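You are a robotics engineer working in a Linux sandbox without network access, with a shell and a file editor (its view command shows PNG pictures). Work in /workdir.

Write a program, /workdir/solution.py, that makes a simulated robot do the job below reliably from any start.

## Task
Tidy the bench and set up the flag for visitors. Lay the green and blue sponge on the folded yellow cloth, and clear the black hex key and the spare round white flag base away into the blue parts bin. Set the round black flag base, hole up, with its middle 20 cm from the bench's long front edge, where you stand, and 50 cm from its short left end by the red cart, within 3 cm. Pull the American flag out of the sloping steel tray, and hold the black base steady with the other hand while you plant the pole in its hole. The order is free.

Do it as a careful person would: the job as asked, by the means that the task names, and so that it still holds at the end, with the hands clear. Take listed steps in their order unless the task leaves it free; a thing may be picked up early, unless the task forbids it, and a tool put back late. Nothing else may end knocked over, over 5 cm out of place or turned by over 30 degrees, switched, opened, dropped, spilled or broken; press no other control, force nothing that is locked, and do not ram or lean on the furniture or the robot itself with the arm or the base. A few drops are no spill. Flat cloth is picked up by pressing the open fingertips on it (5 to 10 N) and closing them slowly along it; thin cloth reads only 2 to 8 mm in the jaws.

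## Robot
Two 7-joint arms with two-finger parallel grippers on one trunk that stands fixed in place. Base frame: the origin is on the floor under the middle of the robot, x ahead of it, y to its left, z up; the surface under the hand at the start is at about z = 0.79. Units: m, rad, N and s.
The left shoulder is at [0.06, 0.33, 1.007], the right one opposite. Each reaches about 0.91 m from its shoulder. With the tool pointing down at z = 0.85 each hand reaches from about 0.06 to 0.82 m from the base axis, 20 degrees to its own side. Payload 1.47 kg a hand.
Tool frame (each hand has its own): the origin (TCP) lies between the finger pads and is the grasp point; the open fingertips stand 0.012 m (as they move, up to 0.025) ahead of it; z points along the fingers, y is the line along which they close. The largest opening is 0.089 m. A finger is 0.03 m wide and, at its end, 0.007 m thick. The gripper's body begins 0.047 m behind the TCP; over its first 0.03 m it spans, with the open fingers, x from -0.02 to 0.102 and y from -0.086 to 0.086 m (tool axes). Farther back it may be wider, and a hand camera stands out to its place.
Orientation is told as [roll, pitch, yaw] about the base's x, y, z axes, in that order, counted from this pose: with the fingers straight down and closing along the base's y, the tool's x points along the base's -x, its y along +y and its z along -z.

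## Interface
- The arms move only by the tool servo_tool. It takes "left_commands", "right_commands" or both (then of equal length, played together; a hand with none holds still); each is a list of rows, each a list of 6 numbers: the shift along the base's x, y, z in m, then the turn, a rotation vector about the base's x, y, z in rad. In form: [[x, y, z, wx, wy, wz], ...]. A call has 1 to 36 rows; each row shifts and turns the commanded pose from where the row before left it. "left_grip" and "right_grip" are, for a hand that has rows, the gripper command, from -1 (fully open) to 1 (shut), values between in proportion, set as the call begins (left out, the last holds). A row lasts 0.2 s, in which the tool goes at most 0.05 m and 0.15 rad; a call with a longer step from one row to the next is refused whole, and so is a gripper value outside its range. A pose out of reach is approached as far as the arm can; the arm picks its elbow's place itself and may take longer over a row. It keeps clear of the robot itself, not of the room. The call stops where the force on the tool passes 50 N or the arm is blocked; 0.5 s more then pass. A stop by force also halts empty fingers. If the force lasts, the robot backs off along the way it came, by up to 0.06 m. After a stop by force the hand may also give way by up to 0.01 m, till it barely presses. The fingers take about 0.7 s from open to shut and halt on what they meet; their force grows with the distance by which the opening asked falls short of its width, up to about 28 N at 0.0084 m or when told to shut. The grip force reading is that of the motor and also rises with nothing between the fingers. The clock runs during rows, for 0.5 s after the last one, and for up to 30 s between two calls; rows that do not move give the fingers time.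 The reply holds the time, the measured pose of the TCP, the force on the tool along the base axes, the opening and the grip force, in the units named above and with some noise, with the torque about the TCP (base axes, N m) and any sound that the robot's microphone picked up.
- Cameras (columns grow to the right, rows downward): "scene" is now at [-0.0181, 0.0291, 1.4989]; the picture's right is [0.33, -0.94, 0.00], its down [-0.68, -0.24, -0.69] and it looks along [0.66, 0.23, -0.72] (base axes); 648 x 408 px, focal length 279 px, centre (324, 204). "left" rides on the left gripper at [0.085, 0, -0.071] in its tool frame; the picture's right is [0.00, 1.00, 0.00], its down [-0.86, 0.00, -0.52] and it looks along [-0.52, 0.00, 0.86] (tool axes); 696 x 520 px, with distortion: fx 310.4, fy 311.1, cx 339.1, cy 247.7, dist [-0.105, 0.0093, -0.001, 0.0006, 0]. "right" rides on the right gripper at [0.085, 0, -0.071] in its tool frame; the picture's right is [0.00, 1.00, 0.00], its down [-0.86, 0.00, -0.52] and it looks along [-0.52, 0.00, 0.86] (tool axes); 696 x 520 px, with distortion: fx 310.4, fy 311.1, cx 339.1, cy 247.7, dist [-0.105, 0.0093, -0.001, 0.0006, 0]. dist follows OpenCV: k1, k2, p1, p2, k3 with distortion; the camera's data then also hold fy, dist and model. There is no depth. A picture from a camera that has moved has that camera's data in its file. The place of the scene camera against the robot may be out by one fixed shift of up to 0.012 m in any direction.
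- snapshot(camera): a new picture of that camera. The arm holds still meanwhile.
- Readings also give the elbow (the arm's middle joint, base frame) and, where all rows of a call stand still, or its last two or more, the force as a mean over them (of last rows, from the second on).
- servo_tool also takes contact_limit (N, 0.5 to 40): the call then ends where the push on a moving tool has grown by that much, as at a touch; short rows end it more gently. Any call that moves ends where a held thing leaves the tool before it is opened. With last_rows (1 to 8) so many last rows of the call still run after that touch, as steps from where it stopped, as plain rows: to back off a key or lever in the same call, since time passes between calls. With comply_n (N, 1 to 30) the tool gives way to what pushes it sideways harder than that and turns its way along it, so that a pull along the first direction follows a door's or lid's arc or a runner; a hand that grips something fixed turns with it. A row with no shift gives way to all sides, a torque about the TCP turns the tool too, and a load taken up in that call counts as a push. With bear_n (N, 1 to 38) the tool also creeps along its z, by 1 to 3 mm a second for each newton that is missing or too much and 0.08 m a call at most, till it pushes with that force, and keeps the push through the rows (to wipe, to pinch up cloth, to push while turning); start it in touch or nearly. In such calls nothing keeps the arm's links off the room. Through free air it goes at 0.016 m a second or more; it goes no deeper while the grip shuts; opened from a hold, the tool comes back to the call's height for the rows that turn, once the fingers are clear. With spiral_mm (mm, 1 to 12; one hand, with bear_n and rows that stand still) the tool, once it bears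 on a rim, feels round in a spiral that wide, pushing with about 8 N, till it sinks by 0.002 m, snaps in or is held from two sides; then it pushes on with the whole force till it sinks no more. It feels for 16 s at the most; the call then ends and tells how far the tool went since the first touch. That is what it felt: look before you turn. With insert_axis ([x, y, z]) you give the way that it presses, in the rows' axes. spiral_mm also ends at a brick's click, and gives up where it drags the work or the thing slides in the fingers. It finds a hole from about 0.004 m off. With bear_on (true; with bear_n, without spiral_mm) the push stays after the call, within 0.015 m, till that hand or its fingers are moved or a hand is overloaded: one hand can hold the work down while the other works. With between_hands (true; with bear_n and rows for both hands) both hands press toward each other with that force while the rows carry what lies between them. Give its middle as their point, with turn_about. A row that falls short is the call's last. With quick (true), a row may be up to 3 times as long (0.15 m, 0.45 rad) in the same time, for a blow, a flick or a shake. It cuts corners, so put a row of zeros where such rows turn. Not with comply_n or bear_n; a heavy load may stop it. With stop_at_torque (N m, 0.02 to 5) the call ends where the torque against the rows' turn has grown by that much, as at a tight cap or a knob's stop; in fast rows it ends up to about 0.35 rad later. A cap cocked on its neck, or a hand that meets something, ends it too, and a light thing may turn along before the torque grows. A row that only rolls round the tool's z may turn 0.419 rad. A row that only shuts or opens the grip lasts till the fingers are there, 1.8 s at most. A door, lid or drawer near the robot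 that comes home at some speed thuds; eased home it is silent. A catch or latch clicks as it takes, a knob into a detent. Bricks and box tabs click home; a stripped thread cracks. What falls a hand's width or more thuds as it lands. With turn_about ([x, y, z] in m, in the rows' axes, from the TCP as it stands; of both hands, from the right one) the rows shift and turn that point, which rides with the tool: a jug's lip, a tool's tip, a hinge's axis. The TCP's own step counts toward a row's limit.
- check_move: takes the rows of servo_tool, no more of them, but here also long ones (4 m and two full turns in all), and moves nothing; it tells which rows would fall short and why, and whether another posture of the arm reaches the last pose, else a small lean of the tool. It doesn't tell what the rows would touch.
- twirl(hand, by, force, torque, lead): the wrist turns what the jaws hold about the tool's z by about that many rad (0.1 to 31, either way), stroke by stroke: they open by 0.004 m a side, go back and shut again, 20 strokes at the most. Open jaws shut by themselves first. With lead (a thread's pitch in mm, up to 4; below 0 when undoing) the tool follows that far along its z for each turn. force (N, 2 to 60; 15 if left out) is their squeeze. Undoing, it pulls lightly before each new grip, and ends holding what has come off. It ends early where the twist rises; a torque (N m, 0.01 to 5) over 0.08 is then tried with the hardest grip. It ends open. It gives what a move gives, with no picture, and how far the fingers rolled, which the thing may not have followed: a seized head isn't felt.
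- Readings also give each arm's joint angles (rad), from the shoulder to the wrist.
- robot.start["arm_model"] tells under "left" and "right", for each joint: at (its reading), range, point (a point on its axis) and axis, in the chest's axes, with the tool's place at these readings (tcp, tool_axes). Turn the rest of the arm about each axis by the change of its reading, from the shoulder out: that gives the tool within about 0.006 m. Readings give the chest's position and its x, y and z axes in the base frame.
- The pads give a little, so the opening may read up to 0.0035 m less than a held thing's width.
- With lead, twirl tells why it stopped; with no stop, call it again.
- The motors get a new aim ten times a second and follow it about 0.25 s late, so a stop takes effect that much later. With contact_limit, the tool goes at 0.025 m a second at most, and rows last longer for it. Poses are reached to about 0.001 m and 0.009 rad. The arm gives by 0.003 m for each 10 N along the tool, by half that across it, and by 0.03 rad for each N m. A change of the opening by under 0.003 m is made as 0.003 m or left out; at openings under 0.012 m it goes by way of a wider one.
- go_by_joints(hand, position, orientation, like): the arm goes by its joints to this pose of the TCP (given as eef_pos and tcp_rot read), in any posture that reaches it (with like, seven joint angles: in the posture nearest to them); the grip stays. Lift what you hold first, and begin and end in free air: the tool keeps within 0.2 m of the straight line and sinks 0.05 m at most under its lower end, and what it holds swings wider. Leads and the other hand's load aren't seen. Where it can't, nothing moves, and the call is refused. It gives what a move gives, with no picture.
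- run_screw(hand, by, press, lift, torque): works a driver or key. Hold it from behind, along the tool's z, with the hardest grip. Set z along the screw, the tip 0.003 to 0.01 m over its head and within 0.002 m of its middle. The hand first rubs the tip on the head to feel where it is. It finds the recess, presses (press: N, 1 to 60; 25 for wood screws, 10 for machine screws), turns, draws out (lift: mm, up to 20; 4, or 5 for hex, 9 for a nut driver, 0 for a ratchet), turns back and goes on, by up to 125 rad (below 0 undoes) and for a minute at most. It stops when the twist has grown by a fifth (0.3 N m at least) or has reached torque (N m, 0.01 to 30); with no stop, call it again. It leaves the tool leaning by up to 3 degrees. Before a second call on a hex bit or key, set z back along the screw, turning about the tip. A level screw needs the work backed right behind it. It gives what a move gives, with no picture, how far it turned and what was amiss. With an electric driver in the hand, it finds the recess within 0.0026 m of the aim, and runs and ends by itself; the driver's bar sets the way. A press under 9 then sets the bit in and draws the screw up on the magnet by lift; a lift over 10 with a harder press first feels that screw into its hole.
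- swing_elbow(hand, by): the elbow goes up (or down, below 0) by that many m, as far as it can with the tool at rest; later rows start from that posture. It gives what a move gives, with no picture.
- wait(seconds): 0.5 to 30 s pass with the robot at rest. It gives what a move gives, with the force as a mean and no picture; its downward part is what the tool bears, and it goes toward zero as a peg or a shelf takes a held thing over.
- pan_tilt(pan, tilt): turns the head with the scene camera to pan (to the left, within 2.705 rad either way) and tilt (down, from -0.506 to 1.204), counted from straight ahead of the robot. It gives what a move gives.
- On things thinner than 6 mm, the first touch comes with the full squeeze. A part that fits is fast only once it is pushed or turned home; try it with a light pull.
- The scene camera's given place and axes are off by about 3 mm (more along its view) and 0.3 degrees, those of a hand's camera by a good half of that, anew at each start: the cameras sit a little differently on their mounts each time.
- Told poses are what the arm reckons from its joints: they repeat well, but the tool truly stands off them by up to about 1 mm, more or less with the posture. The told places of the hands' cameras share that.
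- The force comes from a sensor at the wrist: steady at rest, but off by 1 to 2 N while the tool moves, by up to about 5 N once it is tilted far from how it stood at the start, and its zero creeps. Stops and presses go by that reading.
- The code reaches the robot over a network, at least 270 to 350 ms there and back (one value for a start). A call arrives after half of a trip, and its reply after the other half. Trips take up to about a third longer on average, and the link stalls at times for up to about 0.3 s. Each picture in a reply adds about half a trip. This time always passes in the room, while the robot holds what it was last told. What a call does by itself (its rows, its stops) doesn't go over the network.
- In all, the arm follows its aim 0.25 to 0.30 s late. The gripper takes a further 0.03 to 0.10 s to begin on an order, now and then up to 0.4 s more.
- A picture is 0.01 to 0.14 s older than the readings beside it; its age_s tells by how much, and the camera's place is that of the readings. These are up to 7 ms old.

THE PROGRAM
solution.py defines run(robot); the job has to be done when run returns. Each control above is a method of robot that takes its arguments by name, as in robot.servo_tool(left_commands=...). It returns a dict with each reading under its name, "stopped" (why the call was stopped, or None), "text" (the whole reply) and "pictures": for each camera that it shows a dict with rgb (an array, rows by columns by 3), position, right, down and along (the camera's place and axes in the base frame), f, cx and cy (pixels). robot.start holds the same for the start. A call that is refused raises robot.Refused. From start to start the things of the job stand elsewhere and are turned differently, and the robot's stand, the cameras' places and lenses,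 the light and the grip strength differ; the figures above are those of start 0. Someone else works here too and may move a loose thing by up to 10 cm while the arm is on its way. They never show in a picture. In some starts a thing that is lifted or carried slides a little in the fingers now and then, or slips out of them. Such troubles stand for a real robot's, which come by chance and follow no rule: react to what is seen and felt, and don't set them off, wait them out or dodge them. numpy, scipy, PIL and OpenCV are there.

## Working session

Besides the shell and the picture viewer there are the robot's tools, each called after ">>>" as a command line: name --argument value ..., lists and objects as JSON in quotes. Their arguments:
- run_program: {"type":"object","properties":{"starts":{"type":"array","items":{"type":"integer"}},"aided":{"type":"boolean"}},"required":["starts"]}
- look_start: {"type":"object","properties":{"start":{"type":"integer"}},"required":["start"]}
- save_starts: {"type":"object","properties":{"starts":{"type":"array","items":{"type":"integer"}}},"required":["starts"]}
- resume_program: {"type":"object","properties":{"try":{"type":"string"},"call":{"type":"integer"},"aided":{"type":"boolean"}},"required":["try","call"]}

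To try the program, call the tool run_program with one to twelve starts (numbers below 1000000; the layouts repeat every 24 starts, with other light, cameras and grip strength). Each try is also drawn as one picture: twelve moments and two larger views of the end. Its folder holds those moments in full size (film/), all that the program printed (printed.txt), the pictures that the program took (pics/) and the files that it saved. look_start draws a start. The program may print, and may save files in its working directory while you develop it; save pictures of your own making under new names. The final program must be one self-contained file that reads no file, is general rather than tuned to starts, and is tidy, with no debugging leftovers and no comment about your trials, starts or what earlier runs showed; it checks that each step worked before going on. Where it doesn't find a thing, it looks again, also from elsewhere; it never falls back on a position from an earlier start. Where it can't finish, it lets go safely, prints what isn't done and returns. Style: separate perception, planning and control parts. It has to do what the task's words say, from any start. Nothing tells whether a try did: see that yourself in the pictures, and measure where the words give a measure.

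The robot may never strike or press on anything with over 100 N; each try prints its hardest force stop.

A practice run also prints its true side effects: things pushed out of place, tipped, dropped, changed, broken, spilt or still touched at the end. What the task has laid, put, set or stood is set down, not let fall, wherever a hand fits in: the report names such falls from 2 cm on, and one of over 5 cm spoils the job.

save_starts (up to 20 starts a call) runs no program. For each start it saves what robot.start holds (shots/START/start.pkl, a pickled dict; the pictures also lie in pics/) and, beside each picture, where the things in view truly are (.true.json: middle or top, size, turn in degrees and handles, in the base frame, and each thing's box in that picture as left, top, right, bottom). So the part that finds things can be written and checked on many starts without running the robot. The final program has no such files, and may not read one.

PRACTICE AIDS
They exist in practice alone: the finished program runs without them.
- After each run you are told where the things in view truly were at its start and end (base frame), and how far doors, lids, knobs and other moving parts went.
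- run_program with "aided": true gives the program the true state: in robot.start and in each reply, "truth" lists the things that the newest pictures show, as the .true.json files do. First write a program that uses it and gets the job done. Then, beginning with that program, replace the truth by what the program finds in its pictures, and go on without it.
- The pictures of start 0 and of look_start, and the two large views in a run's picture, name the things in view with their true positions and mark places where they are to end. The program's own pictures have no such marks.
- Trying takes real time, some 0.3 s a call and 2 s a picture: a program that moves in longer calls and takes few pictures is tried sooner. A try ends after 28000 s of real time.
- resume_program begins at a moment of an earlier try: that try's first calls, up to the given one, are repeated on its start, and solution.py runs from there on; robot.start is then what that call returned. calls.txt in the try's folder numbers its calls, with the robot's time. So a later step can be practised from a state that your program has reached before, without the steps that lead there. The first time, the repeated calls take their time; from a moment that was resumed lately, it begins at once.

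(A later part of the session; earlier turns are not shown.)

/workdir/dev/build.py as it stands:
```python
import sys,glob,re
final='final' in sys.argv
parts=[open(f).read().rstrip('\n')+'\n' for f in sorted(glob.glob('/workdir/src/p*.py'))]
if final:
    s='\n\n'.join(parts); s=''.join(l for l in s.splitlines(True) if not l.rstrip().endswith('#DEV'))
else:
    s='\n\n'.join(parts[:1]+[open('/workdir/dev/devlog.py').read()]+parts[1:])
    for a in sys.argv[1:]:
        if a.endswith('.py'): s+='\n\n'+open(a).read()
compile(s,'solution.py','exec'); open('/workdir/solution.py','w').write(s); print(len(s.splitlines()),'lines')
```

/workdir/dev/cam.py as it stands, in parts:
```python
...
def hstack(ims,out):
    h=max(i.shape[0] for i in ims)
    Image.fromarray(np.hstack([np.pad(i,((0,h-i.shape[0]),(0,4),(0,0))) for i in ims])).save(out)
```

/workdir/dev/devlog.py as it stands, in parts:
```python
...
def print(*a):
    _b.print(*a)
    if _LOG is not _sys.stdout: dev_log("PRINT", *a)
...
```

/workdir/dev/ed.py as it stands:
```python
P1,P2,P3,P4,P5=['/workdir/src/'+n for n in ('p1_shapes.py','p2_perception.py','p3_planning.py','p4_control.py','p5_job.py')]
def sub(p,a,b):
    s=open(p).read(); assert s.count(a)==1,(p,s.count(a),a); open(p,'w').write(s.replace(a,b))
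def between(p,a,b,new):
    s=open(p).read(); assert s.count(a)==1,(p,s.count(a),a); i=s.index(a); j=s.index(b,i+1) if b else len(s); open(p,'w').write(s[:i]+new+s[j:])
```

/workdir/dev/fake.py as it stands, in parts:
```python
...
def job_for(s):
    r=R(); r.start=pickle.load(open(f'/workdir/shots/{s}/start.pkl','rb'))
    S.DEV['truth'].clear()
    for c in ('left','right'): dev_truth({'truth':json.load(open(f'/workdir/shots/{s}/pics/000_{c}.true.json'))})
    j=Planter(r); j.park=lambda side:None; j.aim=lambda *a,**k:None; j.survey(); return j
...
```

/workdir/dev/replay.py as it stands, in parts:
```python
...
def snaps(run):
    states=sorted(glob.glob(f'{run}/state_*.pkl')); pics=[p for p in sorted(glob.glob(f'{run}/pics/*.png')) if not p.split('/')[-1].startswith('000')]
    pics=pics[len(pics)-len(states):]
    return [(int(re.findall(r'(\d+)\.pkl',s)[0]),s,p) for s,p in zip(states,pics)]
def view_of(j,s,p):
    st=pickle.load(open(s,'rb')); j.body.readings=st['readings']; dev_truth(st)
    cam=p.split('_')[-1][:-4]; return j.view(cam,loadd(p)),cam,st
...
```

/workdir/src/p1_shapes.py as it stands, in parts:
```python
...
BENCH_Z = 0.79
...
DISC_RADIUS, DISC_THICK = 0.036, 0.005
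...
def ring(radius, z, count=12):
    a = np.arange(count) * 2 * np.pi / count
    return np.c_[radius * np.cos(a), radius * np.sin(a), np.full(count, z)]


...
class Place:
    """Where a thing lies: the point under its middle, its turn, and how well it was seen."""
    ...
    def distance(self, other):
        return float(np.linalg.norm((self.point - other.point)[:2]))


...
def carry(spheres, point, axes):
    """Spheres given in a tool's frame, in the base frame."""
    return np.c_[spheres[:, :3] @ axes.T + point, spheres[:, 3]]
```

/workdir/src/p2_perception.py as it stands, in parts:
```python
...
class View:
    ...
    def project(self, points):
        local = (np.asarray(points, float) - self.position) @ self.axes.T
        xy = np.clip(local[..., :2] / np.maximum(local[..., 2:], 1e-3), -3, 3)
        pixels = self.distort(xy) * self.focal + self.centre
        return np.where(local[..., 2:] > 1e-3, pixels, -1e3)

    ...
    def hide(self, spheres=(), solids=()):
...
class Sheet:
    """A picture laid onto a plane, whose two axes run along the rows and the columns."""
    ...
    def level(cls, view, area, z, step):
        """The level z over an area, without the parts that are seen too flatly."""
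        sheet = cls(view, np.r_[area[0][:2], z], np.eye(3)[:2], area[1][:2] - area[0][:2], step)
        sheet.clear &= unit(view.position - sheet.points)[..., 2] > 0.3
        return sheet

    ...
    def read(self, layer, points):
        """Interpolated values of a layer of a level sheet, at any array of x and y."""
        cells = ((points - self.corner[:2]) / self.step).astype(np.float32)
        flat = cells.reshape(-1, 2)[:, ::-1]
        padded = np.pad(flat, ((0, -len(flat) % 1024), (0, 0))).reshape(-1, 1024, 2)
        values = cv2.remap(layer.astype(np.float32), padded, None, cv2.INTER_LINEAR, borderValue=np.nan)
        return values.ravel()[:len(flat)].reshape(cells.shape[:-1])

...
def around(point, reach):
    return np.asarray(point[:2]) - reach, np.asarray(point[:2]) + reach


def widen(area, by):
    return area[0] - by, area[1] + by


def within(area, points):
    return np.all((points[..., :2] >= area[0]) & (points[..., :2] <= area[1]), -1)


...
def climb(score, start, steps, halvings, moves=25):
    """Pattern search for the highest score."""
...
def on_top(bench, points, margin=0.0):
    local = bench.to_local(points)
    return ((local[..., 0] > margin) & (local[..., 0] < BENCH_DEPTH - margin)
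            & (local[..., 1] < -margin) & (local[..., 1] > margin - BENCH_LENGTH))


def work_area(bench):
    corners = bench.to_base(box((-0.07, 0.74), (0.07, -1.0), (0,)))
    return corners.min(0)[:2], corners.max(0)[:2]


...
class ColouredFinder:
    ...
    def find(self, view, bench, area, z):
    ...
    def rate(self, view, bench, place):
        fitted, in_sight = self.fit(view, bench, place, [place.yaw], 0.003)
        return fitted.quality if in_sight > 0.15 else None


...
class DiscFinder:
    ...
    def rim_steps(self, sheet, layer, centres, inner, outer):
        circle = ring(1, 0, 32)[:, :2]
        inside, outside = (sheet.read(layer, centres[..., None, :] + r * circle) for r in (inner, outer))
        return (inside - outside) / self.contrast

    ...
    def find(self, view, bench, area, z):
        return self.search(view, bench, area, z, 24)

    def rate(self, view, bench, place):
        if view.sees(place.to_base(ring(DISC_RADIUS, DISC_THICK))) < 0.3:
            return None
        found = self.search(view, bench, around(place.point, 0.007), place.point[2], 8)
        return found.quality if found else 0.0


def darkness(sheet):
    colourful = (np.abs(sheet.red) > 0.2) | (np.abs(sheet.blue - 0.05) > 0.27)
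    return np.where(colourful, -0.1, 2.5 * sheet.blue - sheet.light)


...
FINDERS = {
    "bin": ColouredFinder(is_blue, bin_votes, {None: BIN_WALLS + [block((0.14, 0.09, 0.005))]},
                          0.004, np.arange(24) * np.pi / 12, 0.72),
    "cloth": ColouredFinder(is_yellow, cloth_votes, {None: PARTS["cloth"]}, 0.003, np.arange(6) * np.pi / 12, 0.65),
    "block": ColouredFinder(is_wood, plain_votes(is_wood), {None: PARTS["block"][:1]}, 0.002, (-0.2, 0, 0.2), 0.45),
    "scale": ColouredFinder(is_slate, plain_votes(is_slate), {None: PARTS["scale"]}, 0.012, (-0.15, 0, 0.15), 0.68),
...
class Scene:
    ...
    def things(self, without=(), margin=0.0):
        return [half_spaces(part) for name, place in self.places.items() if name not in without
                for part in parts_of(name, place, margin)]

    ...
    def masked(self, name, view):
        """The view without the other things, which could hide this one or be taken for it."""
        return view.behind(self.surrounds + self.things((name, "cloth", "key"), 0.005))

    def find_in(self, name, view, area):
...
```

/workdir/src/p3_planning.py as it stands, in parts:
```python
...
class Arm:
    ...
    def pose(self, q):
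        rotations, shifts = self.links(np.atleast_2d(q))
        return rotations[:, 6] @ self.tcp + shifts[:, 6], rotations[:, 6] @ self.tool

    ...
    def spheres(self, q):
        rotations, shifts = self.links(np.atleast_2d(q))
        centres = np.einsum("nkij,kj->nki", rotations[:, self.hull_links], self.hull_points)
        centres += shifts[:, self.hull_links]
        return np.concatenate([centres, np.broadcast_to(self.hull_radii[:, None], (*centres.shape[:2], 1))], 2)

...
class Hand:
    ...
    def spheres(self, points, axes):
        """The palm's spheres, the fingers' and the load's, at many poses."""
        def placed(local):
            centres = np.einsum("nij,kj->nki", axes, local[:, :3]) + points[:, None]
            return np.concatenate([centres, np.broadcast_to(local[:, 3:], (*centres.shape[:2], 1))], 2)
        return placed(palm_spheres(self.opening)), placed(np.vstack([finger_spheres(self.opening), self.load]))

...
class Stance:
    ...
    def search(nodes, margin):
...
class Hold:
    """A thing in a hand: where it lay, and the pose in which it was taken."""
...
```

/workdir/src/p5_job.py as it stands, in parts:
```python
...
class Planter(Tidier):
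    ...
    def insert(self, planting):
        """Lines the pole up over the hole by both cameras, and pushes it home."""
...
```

```bash
cd /workdir; cut -c1-260 runs/019_start10/log.txt | head -120
```

```text
[  0] bench [0.4131 0.4336 0.79  ] -0.25 goal [ 0.6109 -0.0673  0.79  ]
[  0] seen bin [ 0.5072 -0.0521  0.79  ] yaw 266 q 0.93 None err [ 2.2 -2.1] tyaw -4.0 tilt 0
[  0] seen cloth [0.5245 0.3512 0.79  ] yaw -30 q 0.86 None err [ 4.5 -3.8] tyaw -28.0 tilt 0
[  0] seen block [ 0.7268 -0.3293  0.79  ] yaw -1 q 0.62 None 
[  0] seen scale [ 0.925  -0.3059  0.79  ] yaw -1 q 0.82 None 
[  0] seen sponge [0.8137 0.1199 0.79  ] yaw 46 q 0.96 (0.089, 0.06, 0.032) err [ 2.7 -5.1] tyaw None tilt None
[  0] seen white [0.787  0.2776 0.79  ] yaw 0 q 1.00 None err [ 3.  -4.4] tyaw 85.0 tilt 0
[  0] seen black [ 0.745  -0.1609  0.79  ] yaw 0 q 1.00 None err [-2.   0.1] tyaw -82.0 tilt 0
[  0] seen key [0.6217 0.0764 0.79  ] yaw 270 q 0.99 1 err [ 0.2 -1.6] tyaw -90.0 tilt 0
[  1]    go_by l  p [0.3302 0.5709 1.157 ] w 0.0888 gf 0.0 F [0.3 0.  0.2] t 10.0 cpu 6  
[  2]    go_by r  p [ 0.3292 -0.5698  1.1574] w 0.0888 gf 0.1 F [ 0.1  0.1 -0.1] t 13.8 cpu 6  
[  2] PLAN sponge left  cost 1.28 [0.81   0.1199 0.8259] z [ 0.46  0.25 -0.86] x [-0.6  -0.62 -0.5 ] back [-0.0652 -0.0351  0.11  ] q [ 0.56  0.72 -0.17  1.26 -0.42  0.88 -1.71]
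[  3]    servo l {'left_grip': -0.89} p [0.3304 0.5706 1.1571] w 0.084 gf 0.0 F [ 0.3  0.2 -0.2] t 17.2 cpu 8  
[  4]    go_by l  p [0.6126 0.4638 1.0768] w 0.084 gf 0.0 F [ 0.2 -0.1  0.1] t 19.5 cpu 8  
[  5]    go_by l  p [0.7449 0.0844 0.9366] w 0.084 gf 0.1 F [ 0.5 -0.7  0.4] t 21.5 cpu 8  
[  6]    snap left
[  6] seen sponge [0.8125 0.1237 0.79  ] yaw 47 q 0.96 (0.089, 0.06, 0.032) err [ 1.5 -1.3] tyaw None tilt None
[  7]    servo l  p [0.7432 0.0889 0.935 ] w 0.084 gf 0.1 F [ 0.1 -0.1  0. ] t 23.2 cpu 8  
[  8]    servo l {'contact_limit': 4} p [0.8099 0.1255 0.8262] w 0.084 gf 0.0 F [ 0.4  0.  -0.1] t 30.7 cpu 8  
[  9]    snap left
[  9] rate sponge 0.9874335427742871
[ 10]    servo l {'left_grip': 0.1} p [0.8101 0.1244 0.8296] w 0.0416 gf 6.7 F [-1.9  0.   3.4] t 33.3 cpu 8  
[ 11]    servo l  p [0.8088 0.1249 0.8359] w 0.0412 gf 6.0 F [-0.1 -0.3 -0.1] t 34.7 cpu 8  
[ 12]    servo l  p [0.7446 0.0898 0.9354] w 0.0412 gf 6.4 F [ 0.3 -0.3  0. ] t 37.5 cpu 8  
[ 12] PLAN sponge set left  cost 0.04 [0.523  0.3492 0.8476] z [-0.11  0.51 -0.85] x [ 0.43 -0.75 -0.51] back [0.   0.   0.12] q [ 0.16  0.13  0.04  1.92 -0.52  1.36 -0.71]
[ 13]    go_by l  p [0.5233 0.3482 0.9678] w 0.0412 gf 5.5 F [ 0.1 -0.1 -0.1] t 40.8 cpu 9  
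[ 14]    snap left
[ 14] seen cloth [0.5271 0.3464 0.79  ] yaw 56 q 0.80 None err [ 7.1 -8.6] tyaw -28.0 tilt 0
[ 15]    servo l  p [0.5257 0.3457 0.9672] w 0.0412 gf 5.5 F [0.1 0.6 0.1] t 43.2 cpu 9  
[ 16]    servo l {'contact_limit': 4} p [0.5257 0.3423 0.8739] w 0.0412 gf 5.8 F [0.3 0.3 0.1] t 48.9 cpu 9  
[ 17]    servo l {'contact_limit': 2.5} p [0.5256 0.3438 0.8533] w 0.0412 gf 6.0 F [0.3 0.3 1.9] t 53.0 cpu 9 STOP stopped in row 16 (left hand): the force on the tool changed by as much as was asked; the commanded pose now lies on the row's line, as far along
[ 17] set down at 0.0057
[ 18]    servo l {'left_grip': -0.71} p [0.5253 0.3448 0.8532] w 0.0764 gf 0.0 F [0.  0.4 0.1] t 55.0 cpu 9  
[ 19]    servo l  p [0.5253 0.3441 0.8827] w 0.0764 gf 0.0 F [ 0.1  0.  -0.3] t 56.7 cpu 9  
[ 20]    servo l  p [0.5254 0.3441 0.9683] w 0.0764 gf 0.1 F [0.2 0.1 0.4] t 58.3 cpu 9  
[ 21]    snap left
[ 21] rate cloth 0.6386496727523252
[ 21] seen sponge [0.5273 0.3508 0.808 ] yaw 119 q 0.96 (0.089, 0.06, 0.032) err [1.3 3.8] tyaw None tilt None
[ 21] PLAN key left  cost 0.36 [0.6217 0.0678 0.8181] z [ 0.   -0.17 -0.98] x [-0.    0.98 -0.17] back [0.   0.   0.11] q [0.37 0.49 0.02 1.52 0.17 1.08 1.88]
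[ 22]    servo l {'left_grip': 0.42} p [0.5254 0.3444 0.9679] w 0.026 gf 0.1 F [0.4 0.  0.1] t 66.7 cpu 15  
[ 23]    go_by l  p [0.622  0.0677 0.9285] w 0.026 gf 0.0 F [ 0.4 -0.2 -0.2] t 70.6 cpu 15  
[ 24]    snap left
[ 24] seen key [0.6222 0.0784 0.79  ] yaw 271 q 1.00 1 err [0.7 0.4] tyaw -90.0 tilt 0
[ 25]    servo l  p [0.6224 0.0701 0.9284] w 0.026 gf 0.1 F [ 0.2  0.  -0.4] t 72.4 cpu 15  
[ 26]    servo l {'contact_limit': 4} p [0.6221 0.0699 0.8223] w 0.026 gf 0.1 F [ 0.5  0.3 -0.2] t 78.7 cpu 15  
[ 27]    snap left
[ 27] rate key 1.0
[ 28]    servo l {'contact_limit': 3} p [0.6223 0.0699 0.8173] w 0.026 gf 0.2 F [-0.1  0.5  0.7] t 81.5 cpu 16 STOP stopped in row 7 (left hand): the force on the tool changed by as much as was asked; the commanded pose now lies on the row's line, as far along
[ 29]    servo l  p [0.6224 0.0699 0.8173] w 0.0265 gf 0.4 F [-0.3  0.4  2.1] t 82.6 cpu 16  
[ 30]    servo l {'left_grip': 1.0} p [0.6225 0.0701 0.818 ] w 0.0057 gf 26.8 F [0.4 0.1 2.9] t 84.6 cpu 16  
[ 31]    servo l  p [0.6217 0.0697 0.8259] w 0.0057 gf 26.8 F [ 0.1  0.2 -0.2] t 86.0 cpu 16  
[ 32]    servo l  p [0.6219 0.0699 0.9265] w 0.0057 gf 26.9 F [-0.1  0.  -0.3] t 88.3 cpu 16  
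[ 32] PLAN key set left  cost 2.6 [ 0.5064 -0.0644  0.835 ] z [-0.01 -0.17 -0.99] x [ 0.08  0.98 -0.17] back [0.   0.   0.12] q [ 0.17  0.42  0.61  1.64 -0.12  1.05  2.27]
[ 33]    go_by l  p [ 0.5066 -0.0647  0.955 ] w 0.0057 gf 26.5 F [ 0.2  0.  -0.1] t 90.1 cpu 16  
[ 34]    snap left
[ 34] seen bin [ 0.5033 -0.0542  0.79  ] yaw 266 q 0.94 None err [-1.7 -4.2] tyaw -4.0 tilt 0
[ 35]    servo l  p [ 0.5026 -0.0657  0.9547] w 0.0057 gf 26.2 F [-0.4 -0.2 -0.2] t 91.8 cpu 16  
[ 36]    servo l {'contact_limit': 4} p [ 0.5028 -0.0661  0.8612] w 0.0057 gf 26.4 F [-0.1  0.   0. ] t 97.5 cpu 16  
[ 37]    servo l {'contact_limit': 2.5} p [ 0.5026 -0.0658  0.8283] w 0.0057 gf 26.6 F [0.  0.4 0.1] t 102.7 cpu 16  
[ 37] set down at -0.0067
[ 38]    servo l {'left_grip': 0.6} p [ 0.5028 -0.066   0.8287] w 0.0181 gf 0.1 F [0.1 0.4 0.5] t 104.5 cpu 16  
[ 39]    servo l  p [ 0.5018 -0.066   0.8583] w 0.0181 gf 0.0 F [0.4 0.2 0.1] t 106.2 cpu 16  
[ 40]    servo l  p [ 0.5031 -0.0663  0.9559] w 0.0181 gf 0.1 F [ 0.1  0.4 -0.2] t 108.0 cpu 16  
[ 41]    snap left
[ 41] rate bin 0.9212940009915717
[ 41] seen key [ 0.5039 -0.0611  0.79  ] yaw 267 q 1.00 1 err [-0.8 -2.7] tyaw -96.0 tilt 0
[ 41] PLAN white left  cost 0.45 [0.7875 0.2779 0.8296] z [ 0.18  0.1  -0.98] x [-0.85 -0.49 -0.21] back [-0.0257 -0.0149  0.11  ] q [ 0.15  0.75 -0.03  1.09 -0.12  1.14 -2.45]
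[ 42]    servo l {'left_grip': -0.12} p [ 0.5031 -0.0662  0.9556] w 0.05 gf 0.1 F [ 0.2  0.2 -0.5] t 116.9 cpu 23  
[ 43]    go_by l  p [0.7617 0.2633 0.9395] w 0.05 gf 0.0 F [ 0.1  0.  -0.2] t 123.3 cpu 23  
[ 44]    snap left
[ 44] seen white [0.7865 0.2799 0.79  ] yaw 0 q 1.00 None err [ 2.5 -2.1] tyaw 85.0 tilt 0
[ 45]    servo l  p [0.7611 0.2652 0.9397] w 0.05 gf 0.0 F [-0.2  0.   0.2] t 125.0 cpu 23  
[ 46]    servo l {'contact_limit': 4} p [0.7877 0.2791 0.8297] w 0.05 gf 0.1 F [ 0.   0.  -0.2] t 131.6 cpu 23  
[ 47]    snap left
[ 47] rate white 0.9004868217136549
[ 48]    servo l {'left_grip': 1.0} p [0.7877 0.2791 0.8299] w 0.0244 gf 28.4 F [-0.2 -0.1  0.3] t 134.2 cpu 23  
[ 49]    servo l  p [0.7871 0.279  0.8404] w 0.0244 gf 28.0 F [-0.4  0.1 -0.3] t 135.7 cpu 23  
[ 50]    servo l  p [0.7612 0.2645 0.9391] w 0.0244 gf 27.9 F [ 0.3 -0.4 -0.9] t 138.0 cpu 23  
[ 50] PLAN white set left  cost 0.88 [ 0.504  -0.0593  0.8419] z [ 0.21  0.04 -0.98] x [-0.96 -0.2  -0.21] back [0.   0.   0.12] q [ 0.31  0.37  0.55  1.67 -0.42  1.08 -1.93]
[ 51]    go_by l  p [0.7122 0.1735 0.9348] w 0.0 gf 22.8 F [ 2.   4.  -3.8] t 139.8 cpu 23 STOP stopped (left hand): the held thing left the tool; the commanded pose is now the measured one ['heard: thud']
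[ 51] PRINT With the white base: the left hand lost what it held.
[ 52]    servo l {'left_grip': 0.33} p [0.7104 0.1614 0.9397] w 0.03 gf 0.1 F [-0.3  0.6  0.4] t 142.7 cpu 23  
[ 53]    servo l  p [0.7104 0.1614 0.9397] w 0.03 gf 0.1 F [-0.1  0.4  0.4] t 143.7 cpu 23  
[ 54]    servo r {'right_grip': -1.0} p [ 0.3301 -0.5697  1.1567] w 0.0888 gf 0.1 F [ 0.1 -0.2  0.1] t 145.3 cpu 23  
[ 55]    servo r  p [ 0.3301 -0.5697  1.1567] w 0.0888 gf 0.1 F [ 0.1 -0.3  0.1] t 146.4 cpu 23  
[ 56]    go_by l  p [0.6341 0.1289 1.0427] w 0.03 gf 0.0 F [ 0.   0.  -0.2] t 148.9 cpu 24  
[ 57]    snap left
[ 57] seen white [0.7295 0.1916 0.79  ] yaw 0 q 1.00 None err [ 2.5 -2.4] tyaw 84.0 tilt 0
[ 57] PLAN white left  cost 0.3 [0.7296 0.191  0.8296] z [ 0.05 -0.2  -0.98] x [-0.25  0.94 -0.21] back [0.   0.   0.11] q [0.13 0.74 0.03 1.09 0.18 1.23 1.93]
[ 58]    servo l {'left_grip': -0.12} p [0.6342 0.1289 1.0427] w 0.05 gf 0.1 F [-0.1  0.2 -0.2] t 158.5 cpu 31  
[ 59]    go_by l  p [0.7303 0.1915 0.9398] w 0.05 gf 0.0 F [0.1 0.1 0. ] t 164.2 cpu 31  
[ 60]    snap left
[ 60] seen white [0.7257 0.1914 0.79  ] yaw 0 q 1.00 None err [-1.3 -2.6] tyaw 84.0 tilt 0
[ 61]    servo l  p [0.7253 0.1905 0.9391] w 0.05 gf 0.0 F [ 0.3  0.  -0.5] t 165.8 cpu 31  
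[ 62]    servo l {'contact_limit': 4} p [0.7261 0.1911 0.8295] w 0.05 gf 0.0 F [-0.2 -0.1 -0.3] t 172.3 cpu 31  
[ 63]    snap left
[ 63] rate white 0.8479023809018342
[ 64]    servo l {'left_grip': 1.0} p [0.7262 0.1911 0.83  ] w 0.0185 gf 27.5 F [ 0.4 -0.4  1.2] t 175.2 cpu 32  
[ 65]    servo l  p [0.7252 0.1903 0.8394] w 0.0185 gf 28.3 F [ 0.2 -0.1 -1. ] t 176.7 cpu 32  
[ 66]    servo l  p [0.7257 0.1907 0.9395] w 0.0185 gf 27.0 F [ 0.1 -0.1 -0.8] t 178.9 cpu 32  
[ 66] PLAN white set left  cost 0.77 [ 0.5029 -0.0587  0.842 ] z [-0.18 -0.1  -0.98] x [ 0.88  0.43 -0.21] back [0.   0.   0.12] q [0.64 0.49 0.02 1.39 0.19 1.36 1.06]
[ 67]    go_by l  p [ 0.5034 -0.0586  0.9615] w 0.0185 gf 28.0 F [ 0.1  0.  -0.4] t 181.2 cpu 32  
[ 68]    snap left
[ 68] seen bin [ 0.4996 -0.0502  0.79  ] yaw 266 q 0.85 None err [-5.4 -0.2] tyaw -4.0 tilt 0
[ 69]    servo l  p [ 0.4986 -0.0552  0.9626] w 0.0185 gf 28.0 F [ 0.   0.3 -0.4] t 183.8 cpu 32  
[ 70]    servo l {'contact_limit': 4} p [ 0.4988 -0.055   0.8663] w 0.0185 gf 28.2 F [ 0.3 -0.3 -0.3] t 189.4 cpu 32  
[ 71]    servo l {'contact_limit': 2.5} p [ 0.4991 -0.0558  0.8511] w 0.0185 gf 27.9 F [0.3 0.5 0.6] t 193.0 cpu 32 STOP stopped in row 14 (left hand): the force on the tool changed by as much as was asked; the commanded pose now lies on the row's line, as far
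[ 71] set down at 0.0091
[ 72]    servo l {'left_grip': 0.1} p [ 0.4987 -0.0547  0.8509] w 0.0399 gf 0.0 F [-0.2  0.   0.2] t 195.1 cpu 32  
[ 73]    servo l  p [ 0.4988 -0.055   0.8812] w 0.0399 gf 0.1 F [ 0.5  0.2 -0.3] t 196.7 cpu 32  
[ 74]    servo l  p [ 0.4992 -0.0544  0.9611] w 0.0399 gf 0.0 F [-0.1  0.1 -0.3] t 198.1 cpu 32  
[ 75]    snap left
[ 75] rate bin 0.9061334129234443
[ 75] seen white None
[ 75] PLAN black right  cost 0.31 [ 0.7453 -0.1603  0.8296] z [ 0.1   0.18 -0.98] x [-0.49 -0.85 -0.21] back [0.   0.   0.11] q [0.18 0.79 0.03 1.02 0.15 1.2  2.25]
[ 76]    go_by l  p [0.5436 0.3277 1.0818] w 0.0399 gf 0.1 F [ 0.5  0.4 -0.1] t 202.4 cpu 34  
[ 77]    go_by l  p [0.331  0.5696 1.1571] w 0.0399 gf 0.1 F [0.  0.  0.1] t 204.9 cpu 34  
[ 78]    servo r {'right_grip': -0.12} p [ 0.33   -0.5699  1.1565] w 0.05 gf 0.1 F [ 0.2  0.  -0.5] t 206.9 cpu 34  
[ 79]    go_by r  p [ 0.7452 -0.1599  0.9391] w 0.05 gf 0.0 F [ 0.2 -0.2 -0.2] t 211.3 cpu 34  
[ 80]    snap right
```

```bash
cd /workdir; cat > /tmp/t1.py <<'E'
import sys; sys.path.insert(0,'/workdir/dev')
from replay import *
out=[]
for run,s,n in (('019_start7',7,63),('019_start8',8,48),('018_start6',6,61),('018_start2',2,120)):
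    j=job_for(s)
    for k,st,p in snaps('runs/'+run):
        if k==n:
            v,cam,_=view_of(j,st,p); pl=j.scene.places['black']; v=j.scene.masked('black',v)
            sh=Sheet.level(v,around(pl.point,0.08),BENCH_Z+DISC_THICK/2,0.0005)
            d=np.clip(darkness(sh)*200+100,0,255).astype(np.uint8); d=np.dstack([d]*3); d[~sh.clear,2]=200
            px=v.project(sh.points).astype(np.float32); rgb=cv2.remap(v.rgb,px,None,cv2.INTER_LINEAR).astype(np.uint8)[...,::-1]
            f=FINDERS['black'].search(v,j.scene.bench,around(pl.point,0.02),BENCH_Z,8)
            c=((f.point[:2]-sh.corner[:2])/sh.step)[::-1]
            for r in (DISC_RADIUS-0.004,DISC_RADIUS+0.007): cv2.circle(d,tuple(int(x) for x in c),int(r/sh.step),(0,255,0),1)
            out.append(np.vstack([np.clip(rgb*1.5,0,255).astype(np.uint8),d])); print(run,f.quality)
cv2.imwrite('/tmp/m.png',np.hstack(out))
E
python3 /tmp/t1.py | grep -v '^\['
```

```text
019_start7 0.7062360048294067
019_start8 0.5594536662101746
018_start6 0.7067484855651855
018_start2 0.7903159141540528
```

View /tmp/m.png

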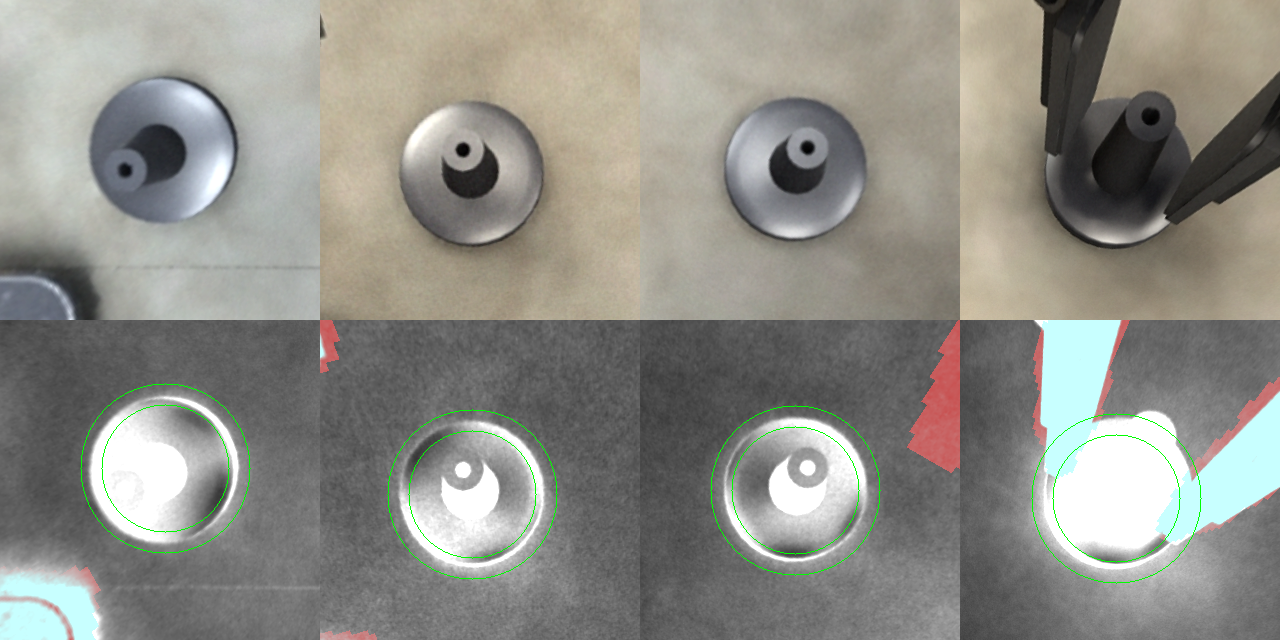

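```bash
cd /workdir; cat > /tmp/e.py <<'E'
import sys; sys.path.insert(0,'/workdir/dev')
from ed import *
between(P2,"    def rim_steps(self","    def find(self, view, bench, area, z):\n        return self.search",'''    def rim_steps(self, sheet, layer, centres, insets, outset):
        """Round each centre, by how much the strongest of some rings inside the rim exceeds one outside."""
        circle = ring(1, 0, 32)[:, :2]
        outside, *inside = (sheet.read(layer, centres[..., None, :] + (DISC_RADIUS + r) * circle)
                            for r in (outset, *-np.array(insets)))
        return (np.max(inside, 0) - outside) / self.contrast

    def search(self, view, bench, area, z, least_seen):
        step = 0.001 if np.ptp(area, axis=0).max() < 0.4 else 0.0015
        sheet = Sheet.level(view, widen(area, 0.05), z + DISC_THICK / 2, step)
        layer = np.where(sheet.clear, cv2.blur(self.strength(sheet), (3, 3)), np.nan)

        def score(centres):
            steps = np.clip(self.rim_steps(sheet, layer, centres, (0.001, 0.004, 0.009), 0.007), -1, 1)
            return np.nansum(steps, -1) / np.maximum(np.isfinite(steps).sum(-1), least_seen)

        def sharpness(centre):
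            return np.nansum(np.clip(self.rim_steps(sheet, layer, centre, (0.0018,), 0.0018), -1, 2))

        filled = cv2.blur(np.nan_to_num(np.minimum(layer, 2 * self.contrast)), (int(0.05 / step),) * 2)
        likely = (filled > 0.2 * self.contrast) & within(area, sheet.points) & on_top(bench, sheet.points)
        centres = sheet.points[::2, ::2][likely[::2, ::2]][:, :2]
        if not len(centres):
            return None
        centre, _ = climb(sharpness, centres[np.argmax(score(centres))], (0.002, 0.002), 3, 4)
        return Place(np.r_[centre, z], 0.0, float(score(centre)))

''')
E
python3 /tmp/e.py; python3 dev/build.py
cat > dev/reg.py <<'E'
# regression of the finders on saved snapshots: quality of true sightings and of the best false one
import sys; sys.path.insert(0,'/workdir/dev')
from replay import *
import builtins
S._LOG=open('/dev/null','w')
names=sys.argv[1].split(','); every=int(sys.argv[2]); rows=[]
def truths(st):
    tr=st['truth']; things=tr["things"] if isinstance(tr,dict) and "things" in tr else tr
    if isinstance(things,dict): things=[t for v in things.values() for t in (v["things"] if isinstance(v,dict) else v)]
    return [t for t in things or [] if isinstance(t,dict)]
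N={'folded cleaning cloth':'cloth','parts bin':'bin','hex key':'key','flag desk stand':'stand','sponge':'sponge'}
for run in sys.argv[3:]:
    j=job_for(int(run.rstrip('/').split('start')[-1])%24); base=dict(j.scene.places)
    for i,(n,s,p) in enumerate(snaps(run)[:26]):
        if i%every: continue
        v,cam,st=view_of(j,s,p)
        if any(st['holds'].values()): continue
        T=truths(st); j.scene.places={k:base[k] for k in ('bin','cloth','block','scale') if k in base}
        for name in names:
            cs=[np.array(t['centre'][:2]) for t in T if N.get(t['name'])==('stand' if name in('black','white') else name)]
            f=j.scene.find_in(name,v,work_area(j.scene.bench)); 
            if f is None: continue
            d=min([np.linalg.norm(f.point[:2]-c) for c in cs],default=9)
            true=d<(0.04 if name in('key','bin','cloth') else 0.015)
            builtins.print(run[5:],n,name,'TRUE ' if true else 'false',f'{f.quality:.2f}',f'{d*1e3:.0f}',np.round(f.point[:2],3),flush=True)
E
(python3 dev/reg.py black,white 1 runs/018_start{1,2,3,4,5,6} > /tmp/r1.txt 2>&1 &) ; python3 dev/reg.py black,white 1 runs/019_start{0,7,8,10,11} > /tmp/r2.txt 2>&1; sleep 20; cat /tmp/r1.txt /tmp/r2.txt > /tmp/r.txt
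for n in black white; do echo $n TRUE; grep "$n TRUE" /tmp/r.txt | awk '{print $5}' | sort -n | tr '\n' ' '; echo; echo false;  grep "$n false" /tmp/r.txt | sort -k5 -n -r | head -8; done
```

```text
1996 lines
black TRUE
0.47 0.50 0.50 0.67 0.75 0.75 0.75 0.80 0.81 0.81 0.82 0.83 0.83 0.88 0.88 0.88 0.88 0.91 0.91 0.92 0.92 0.92 0.92 0.92 0.95 0.95 0.95 0.95 0.96 0.96 0.96 0.96 0.97 0.97 0.97 0.98 0.98 0.98 0.98 0.99 0.99 0.99 0.99 0.99 1.00 1.00 1.00 1.00 1.00 1.00 1.00 1.00 1.00 1.00 1.00 1.00 1.00 1.00 1.00 1.00 1.00 1.00 1.00 1.00 1.00 1.00 1.00 1.00 1.00 1.00 1.00 1.00 1.00 1.00 1.00 1.00 1.00 1.00 1.00 
false
019_start11 88 black false 1.00 21 [0.55  0.065]
018_start2 120 black false 1.00 16 [0.525 0.128]
019_start0 28 black false 0.97 105 [0.632 0.11 ]
018_start2 82 black false 0.95 182 [0.561 0.409]
019_start10 63 black false 0.94 62 [0.769 0.239]
018_start2 128 black false 0.93 19 [0.503 0.124]
018_start2 30 black false 0.92 179 [0.549 0.411]
018_start2 66 black false 0.89 182 [0.556 0.409]
white TRUE
0.17 0.24 0.26 0.31 0.38 0.42 0.46 0.54 0.54 0.56 0.56 0.57 0.62 0.62 0.62 0.67 0.67 0.67 0.69 0.71 0.71 0.71 0.75 0.78 0.79 0.80 0.81 0.82 0.83 0.83 0.83 0.83 0.84 0.85 0.85 0.86 0.86 0.86 0.86 0.89 0.90 0.90 0.91 0.91 0.92 0.92 0.92 0.92 0.93 0.93 0.94 0.94 0.97 0.98 1.00 1.00 1.00 1.00 1.00 1.00 1.00 1.00 1.00 1.00 1.00 1.00 1.00 1.00 1.00 1.00 1.00 1.00 1.00 1.00 1.00 
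false
019_start0 101 white false 0.70 16 [0.347 0.099]
019_start10 75 white false 0.67 16 [ 0.49  -0.063]
018_start4 5 white false 0.65 241 [ 0.819 -0.064]
018_start4 85 white false 0.64 15 [0.434 0.3  ]
018_start3 67 white false 0.60 18 [ 0.371 -0.119]
018_start5 92 white false 0.58 348 [ 0.737 -0.032]
019_start8 4 white false 0.57 285 [0.355 0.247]
018_start5 87 white false 0.56 357 [ 0.746 -0.036]
```

```bash
cd /workdir; grep "black false" /tmp/r.txt | sort -k5 -n -r | head -24; cat > /tmp/t1.py <<'E'
import sys; sys.path.insert(0,'/workdir/dev')
from replay import *
out=[]
for run,s,n,c in (('019_start11',11,88,(0.55,0.065)),('018_start2',2,120,(0.525,0.128)),('019_start0',0,28,(0.632,0.11)),('018_start2',2,82,(0.561,0.409)),('019_start10',10,63,(0.769,0.239))):
    j=job_for(s)
    for k,st,p in snaps('runs/'+run):
        if k==n:
            v,cam,_=view_of(j,st,p); c=np.array(c)
            sh=Sheet.level(v,around(c,0.075),BENCH_Z+DISC_THICK/2,0.0005)
            d=np.clip(darkness(sh)*200+100,0,255).astype(np.uint8); d=np.dstack([d]*3); d[~sh.clear,2]=200
            px=v.project(sh.points).astype(np.float32); rgb=cv2.remap(v.rgb,px,None,cv2.INTER_LINEAR).astype(np.uint8)[...,::-1]
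            c=((c-sh.corner[:2])/sh.step)[::-1]
            for r in (DISC_RADIUS-0.004,DISC_RADIUS+0.007): cv2.circle(d,tuple(int(x) for x in c),int(r/sh.step),(0,255,0),1)
            out.append(np.vstack([np.clip(rgb*1.5,0,255).astype(np.uint8),d]))
cv2.imwrite('/tmp/m.png',np.hstack(out))
E
python3 /tmp/t1.py | grep -v '^\['
```

```text
019_start11 88 black false 1.00 21 [0.55  0.065]
018_start2 120 black false 1.00 16 [0.525 0.128]
019_start0 28 black false 0.97 105 [0.632 0.11 ]
018_start2 82 black false 0.95 182 [0.561 0.409]
019_start10 63 black false 0.94 62 [0.769 0.239]
018_start2 128 black false 0.93 19 [0.503 0.124]
018_start2 30 black false 0.92 179 [0.549 0.411]
018_start2 66 black false 0.89 182 [0.556 0.409]
018_start2 102 black false 0.89 71 [0.598 0.633]
018_start5 5 black false 0.87 276 [ 0.768 -0.05 ]
019_start7 27 black false 0.85 282 [0.413 0.292]
018_start3 9 black false 0.85 128 [0.75  0.151]
018_start3 27 black false 0.85 187 [0.468 0.119]
018_start1 31 black false 0.83 221 [0.526 0.111]
018_start2 48 black false 0.80 175 [0.546 0.415]
018_start4 35 black false 0.79 127 [0.628 0.41 ]
018_start5 34 black false 0.78 117 [0.475 0.524]
018_start5 92 black false 0.77 351 [0.799 0.077]
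018_start6 26 black false 0.76 176 [0.5   0.254]
018_start2 76 black false 0.76 282 [0.769 0.422]
018_start2 7 black false 0.75 213 [0.668 0.286]
018_start5 54 black false 0.74 39 [0.624 0.48 ]
018_start6 8 black false 0.73 88 [0.634 0.236]
018_start2 45 black false 0.73 367 [0.864 0.413]
```

View /tmp/m.png

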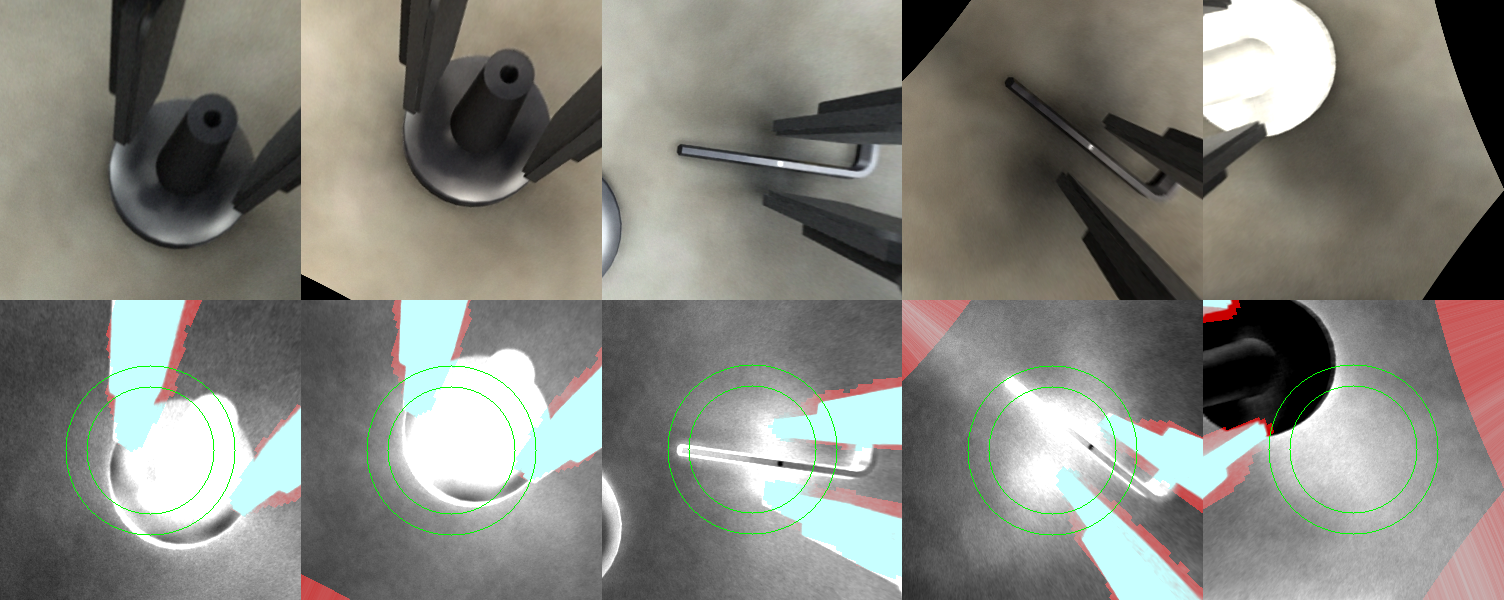

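```bash
cd /workdir; cat > /tmp/e.py <<'E'
import sys; sys.path.insert(0,'/workdir/dev')
from ed import *
between(P2,"    def rim_steps(self","        filled = cv2.blur",'''    def rings(self, sheet, layer, centres, offsets):
        """The layer, in units of the least contrast, along circles that lie so far outside the rim."""
        circle = ring(1, 0, 32)[:, :2]
        return [sheet.read(layer, centres[..., None, :] + (DISC_RADIUS + r) * circle) / self.contrast for r in offsets]

    def search(self, view, bench, area, z, least_seen):
        step = 0.001 if np.ptp(area, axis=0).max() < 0.4 else 0.0015
        sheet = Sheet.level(view, widen(area, 0.05), z + DISC_THICK / 2, step)
        layer = np.where(sheet.clear, cv2.blur(self.strength(sheet), (3, 3)), np.nan)

        def score(centres):
            *inside, near, far = self.rings(sheet, layer, centres, (-0.0035, -0.0015, 0.0005, 0.005, 0.011))
            shading = 1.3 * np.fmax(near - far, 0)
            steps = np.clip(np.max(inside, 0) - near - shading, -1, 1)
            return np.nansum(steps, -1) / np.maximum(np.isfinite(steps).sum(-1), least_seen)

        def sharpness(centre):
            inside, outside = self.rings(sheet, layer, centre, (-0.0018, 0.0018))
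            return np.nansum(np.clip(inside - outside, -1, 2))

''')
E
python3 /tmp/e.py; python3 dev/build.py
cat > dev/regall.sh <<'E'
(python3 dev/reg.py $1 $2 runs/018_start{1,2,3,4,5,6} > /tmp/r1.txt 2>&1 &) ; python3 dev/reg.py $1 $2 runs/019_start{0,7,8,10,11} > /tmp/r2.txt 2>&1; while pgrep -f dev/reg.py >/dev/null; do sleep 2; done; cat /tmp/r1.txt /tmp/r2.txt > /tmp/r.txt
for n in ${1//,/ }; do echo $n TRUE; grep "$n TRUE" /tmp/r.txt | awk '{print $5}' | sort -n | tr '\n' ' '; echo; echo false;  grep "$n false" /tmp/r.txt | sort -k5 -n -r | head -8; done
E
time bash dev/regall.sh black,white 1
```

```text
1997 lines
black TRUE
0.33 0.33 0.38 0.38 0.38 0.38 0.42 0.46 0.46 0.46 0.46 0.46 0.50 0.51 0.52 0.53 0.55 0.59 0.60 0.61 0.62 0.64 0.65 0.66 0.66 0.67 0.67 0.68 0.69 0.69 0.69 0.71 0.72 0.72 0.74 0.75 0.75 0.75 0.76 0.77 0.79 0.81 0.81 0.83 0.83 0.84 0.84 0.86 0.86 0.86 0.86 0.87 0.87 0.87 0.87 0.88 0.88 0.88 0.89 0.89 0.89 0.89 0.90 0.90 0.90 0.90 0.92 0.92 0.92 0.92 0.93 0.95 0.95 0.95 0.97 0.97 0.97 0.98 0.98 0.98 0.98 0.98 0.98 0.99 0.99 0.99 0.99 0.99 1.00 1.00 1.00 1.00 1.00 
false
019_start11 88 black false 0.56 24 [0.558 0.105]
019_start0 9 black false 0.49 141 [0.614 0.142]
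019_start11 6 black false 0.47 318 [ 0.588 -0.235]
018_start4 35 black false 0.47 127 [0.628 0.41 ]
019_start10 75 black false 0.46 62 [ 0.553 -0.089]
018_start1 88 black false 0.45 275 [ 0.736 -0.223]
018_start4 53 black false 0.43 176 [0.559 0.389]
018_start3 27 black false 0.43 186 [0.461 0.135]
white TRUE
0.01 0.04 0.08 0.11 0.12 0.15 0.16 0.17 0.17 0.19 0.22 0.23 0.33 0.42 0.43 0.43 0.44 0.46 0.46 0.48 0.51 0.52 0.52 0.53 0.53 0.54 0.56 0.62 0.63 0.63 0.65 0.66 0.67 0.67 0.68 0.69 0.69 0.70 0.74 0.75 0.76 0.76 0.77 0.78 0.78 0.79 0.81 0.82 0.82 0.85 0.85 0.88 0.88 0.89 0.89 0.91 0.92 0.92 1.00 1.00 1.00 1.00 1.00 1.00 1.00 1.00 1.00 1.00 1.00 1.00 1.00 1.00 1.00 1.00 1.00 1.00 1.00 1.00 1.00 
false
018_start4 85 white false 0.65 15 [0.434 0.3  ]
018_start1 84 white false 0.51 18 [ 0.367 -0.146]
018_start1 69 white false 0.46 29 [ 0.351 -0.138]
018_start5 87 white false 0.44 357 [ 0.746 -0.036]
018_start5 92 white false 0.43 357 [ 0.75  -0.032]
018_start4 122 white false 0.40 375 [ 0.809 -0.1  ]
018_start4 5 white false 0.39 241 [ 0.819 -0.064]
018_start6 8 white false 0.35 50 [0.589 0.036]
real	1m10.482s
user	0m54.704s
sys	0m1.350s
```

```bash
cd /workdir; cat > dev/reg2.py <<'E'
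# recomputes the 'seen' and 'rate' lines of the logs with the present code
import sys,os; sys.path.insert(0,'/workdir/dev')
from replay import *
import builtins
S._LOG=open('/dev/null','w')
names=sys.argv[1].split(',')
for run in sys.argv[2:]:
    j=job_for(int(run.rstrip('/').split('start')[-1])%24); sn={n:(s,p) for n,s,p in snaps(run)}; last=None
    for name in names:
        pl=j.scene.places.get(name); builtins.print(run[5:],0,name,'start',f'{pl.quality:.2f}' if pl else 'None')
    known=dict(j.scene.places)
    f=run+'/log.txt' if os.path.exists(run+'/log.txt') else run+'/printed.txt'
    for l in open(f):
        m=re.match(r'\[ *(\d+)\] (seen|rate) (\w+) (.*)',l)
        if not m or int(m[1])>130: continue
        n,kind,name,rest=int(m[1]),m[2],m[3],m[4]
        q=re.match(r'\[(.*?)\] yaw (\S+) q (\S+) (\(.*?\)|\S+)',rest)
        if q and kind=='seen' and name not in('bin','cloth'): known[name]=Place(np.array(q[1].split(),float),np.radians(float(q[2])),float(q[3]),eval(q[4]))
        if name not in names or n not in sn or name not in known: continue
        v,cam,st=view_of(j,*sn[n]); h=st['holds'].get(cam)
        if h and 'name' in h:
            v.hide(carry(Hold(h['name'],Place(**h['place']),h['point'],h['axes']).spheres(),*j.body.pose(cam))+(0,0,0,0.008))
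        j.scene.places={k:known[k] for k in known if k in ('bin','cloth','block','scale',name)}
        if kind=='rate':
            r=FINDERS[name].rate(j.scene.masked(name,v),j.scene.bench,known[name]); builtins.print(run[5:],n,name,'rate','None' if r is None else f'{r:.2f}','was',rest[:5],'z',j.body.pose(cam)[0][2].round(2))
        else:
            pl=j.scene.find_in(name,v,around(known[name].point,0.03 if name in('black','white','key') else 0.09))
            builtins.print(run[5:],n,name,'seen','None' if pl is None else f'{pl.quality:.2f}','was',q[3] if q else None,'shift','-' if pl is None else round(pl.distance(known[name])*1e3,1),'load' if h else '')
E
cat > dev/reg2all.sh <<'E'
(python3 dev/reg2.py $1 runs/018_start{1,2,3,4,5,6} > /tmp/r1.txt 2>&1 &) ; python3 dev/reg2.py $1 runs/019_start{0,7,8,9,10,11} > /tmp/r2.txt 2>&1; while pgrep -f dev/reg2.py >/dev/null; do sleep 1; done; cat /tmp/r1.txt /tmp/r2.txt > /tmp/r.txt
for n in ${1//,/ }; do for k in start seen rate; do echo -n "$n $k: "; grep "$n $k" /tmp/r.txt | awk '{print $5}' | sort -n | tr '\n' ' '; echo; done; done; grep -i -A5 traceback /tmp/r.txt
E
bash dev/reg2all.sh black,white; grep -E "(black|white) (rate|seen|start) (0\.[0-6]|None|-)" /tmp/r.txt
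```

```text
black start: 0.80 0.81 0.85 0.95 0.98 0.99 0.99 0.99 1.00 1.00 1.00 1.00 
black seen: 0.46 0.46 0.46 0.50 0.50 0.50 0.54 0.54 0.63 0.67 0.69 0.71 0.71 0.74 0.75 0.76 0.79 0.81 0.82 0.82 0.82 0.85 0.87 0.88 0.88 0.90 0.91 0.92 0.92 0.93 0.96 0.98 0.98 0.98 0.99 0.99 0.99 0.99 1.00 1.00 1.00 1.00 1.00 
black rate: 0.43 0.43 0.47 0.52 0.62 0.64 0.74 0.74 0.76 0.78 0.85 0.85 0.85 0.89 0.92 0.93 0.97 
white start: 0.90 0.91 0.96 0.97 1.00 1.00 1.00 1.00 1.00 1.00 1.00 1.00 
white seen: None None None None None None None None None None 0.03 1.00 1.00 1.00 1.00 1.00 1.00 1.00 1.00 1.00 1.00 1.00 1.00 1.00 1.00 1.00 
white rate: 0.00 0.55 0.60 0.61 0.63 0.74 0.75 0.75 0.78 0.80 0.82 0.90 0.92 
018_start1 64 white seen None was None shift - 
018_start1 110 black seen 0.46 was 0.90 shift 5.6 
018_start2 102 white rate 0.63 was 0.847 z 0.83
018_start2 114 white seen None was None shift - 
018_start3 47 white rate 0.00 was 0.0 z 0.83
018_start3 67 white seen 0.03 was None shift 10.3 
018_start3 113 black seen 0.46 was 0.79 shift 8.1 
018_start4 73 white rate 0.55 was 0.808 z 0.82
018_start4 85 white seen None was None shift - 
018_start4 91 black rate 0.43 was 0.849 z 0.83
018_start4 107 black rate 0.52 was 0.804 z 0.83
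018_start5 66 white seen None was None shift - 
018_start5 111 black seen 0.50 was 0.93 shift 5.7 
018_start6 58 white seen None was None shift - 
018_start6 101 black seen 0.50 was 0.79 shift 7.6 
019_start0 101 white seen None was None shift - 
019_start0 107 black rate 0.62 was 0.671 z 0.83
019_start7 48 white rate 0.61 was 0.881 z 0.83
019_start7 60 white seen None was None shift - 
019_start7 66 black rate 0.64 was 0.765 z 0.83
019_start7 101 black seen 0.54 was 0.84 shift 5.6 
019_start8 43 white seen None was None shift - 
019_start8 48 black seen 0.67 was 0.78 shift 0.0 
019_start8 51 black seen 0.69 was 0.77 shift 0.3 
019_start8 91 black seen 0.50 was 0.89 shift 10.2 
019_start10 75 white seen None was None shift - 
019_start10 83 black rate 0.43 was 0.853 z 0.83
019_start10 113 black seen 0.63 was 0.84 shift 0.2 
019_start10 121 black seen 0.46 was 0.84 shift 2.8 
019_start11 70 white rate 0.60 was 0.805 z 0.83
019_start11 82 white seen None was None shift - 
019_start11 88 black rate 0.47 was 0.779 z 0.83
019_start11 124 black seen 0.54 was 0.92 shift 12.2 
```

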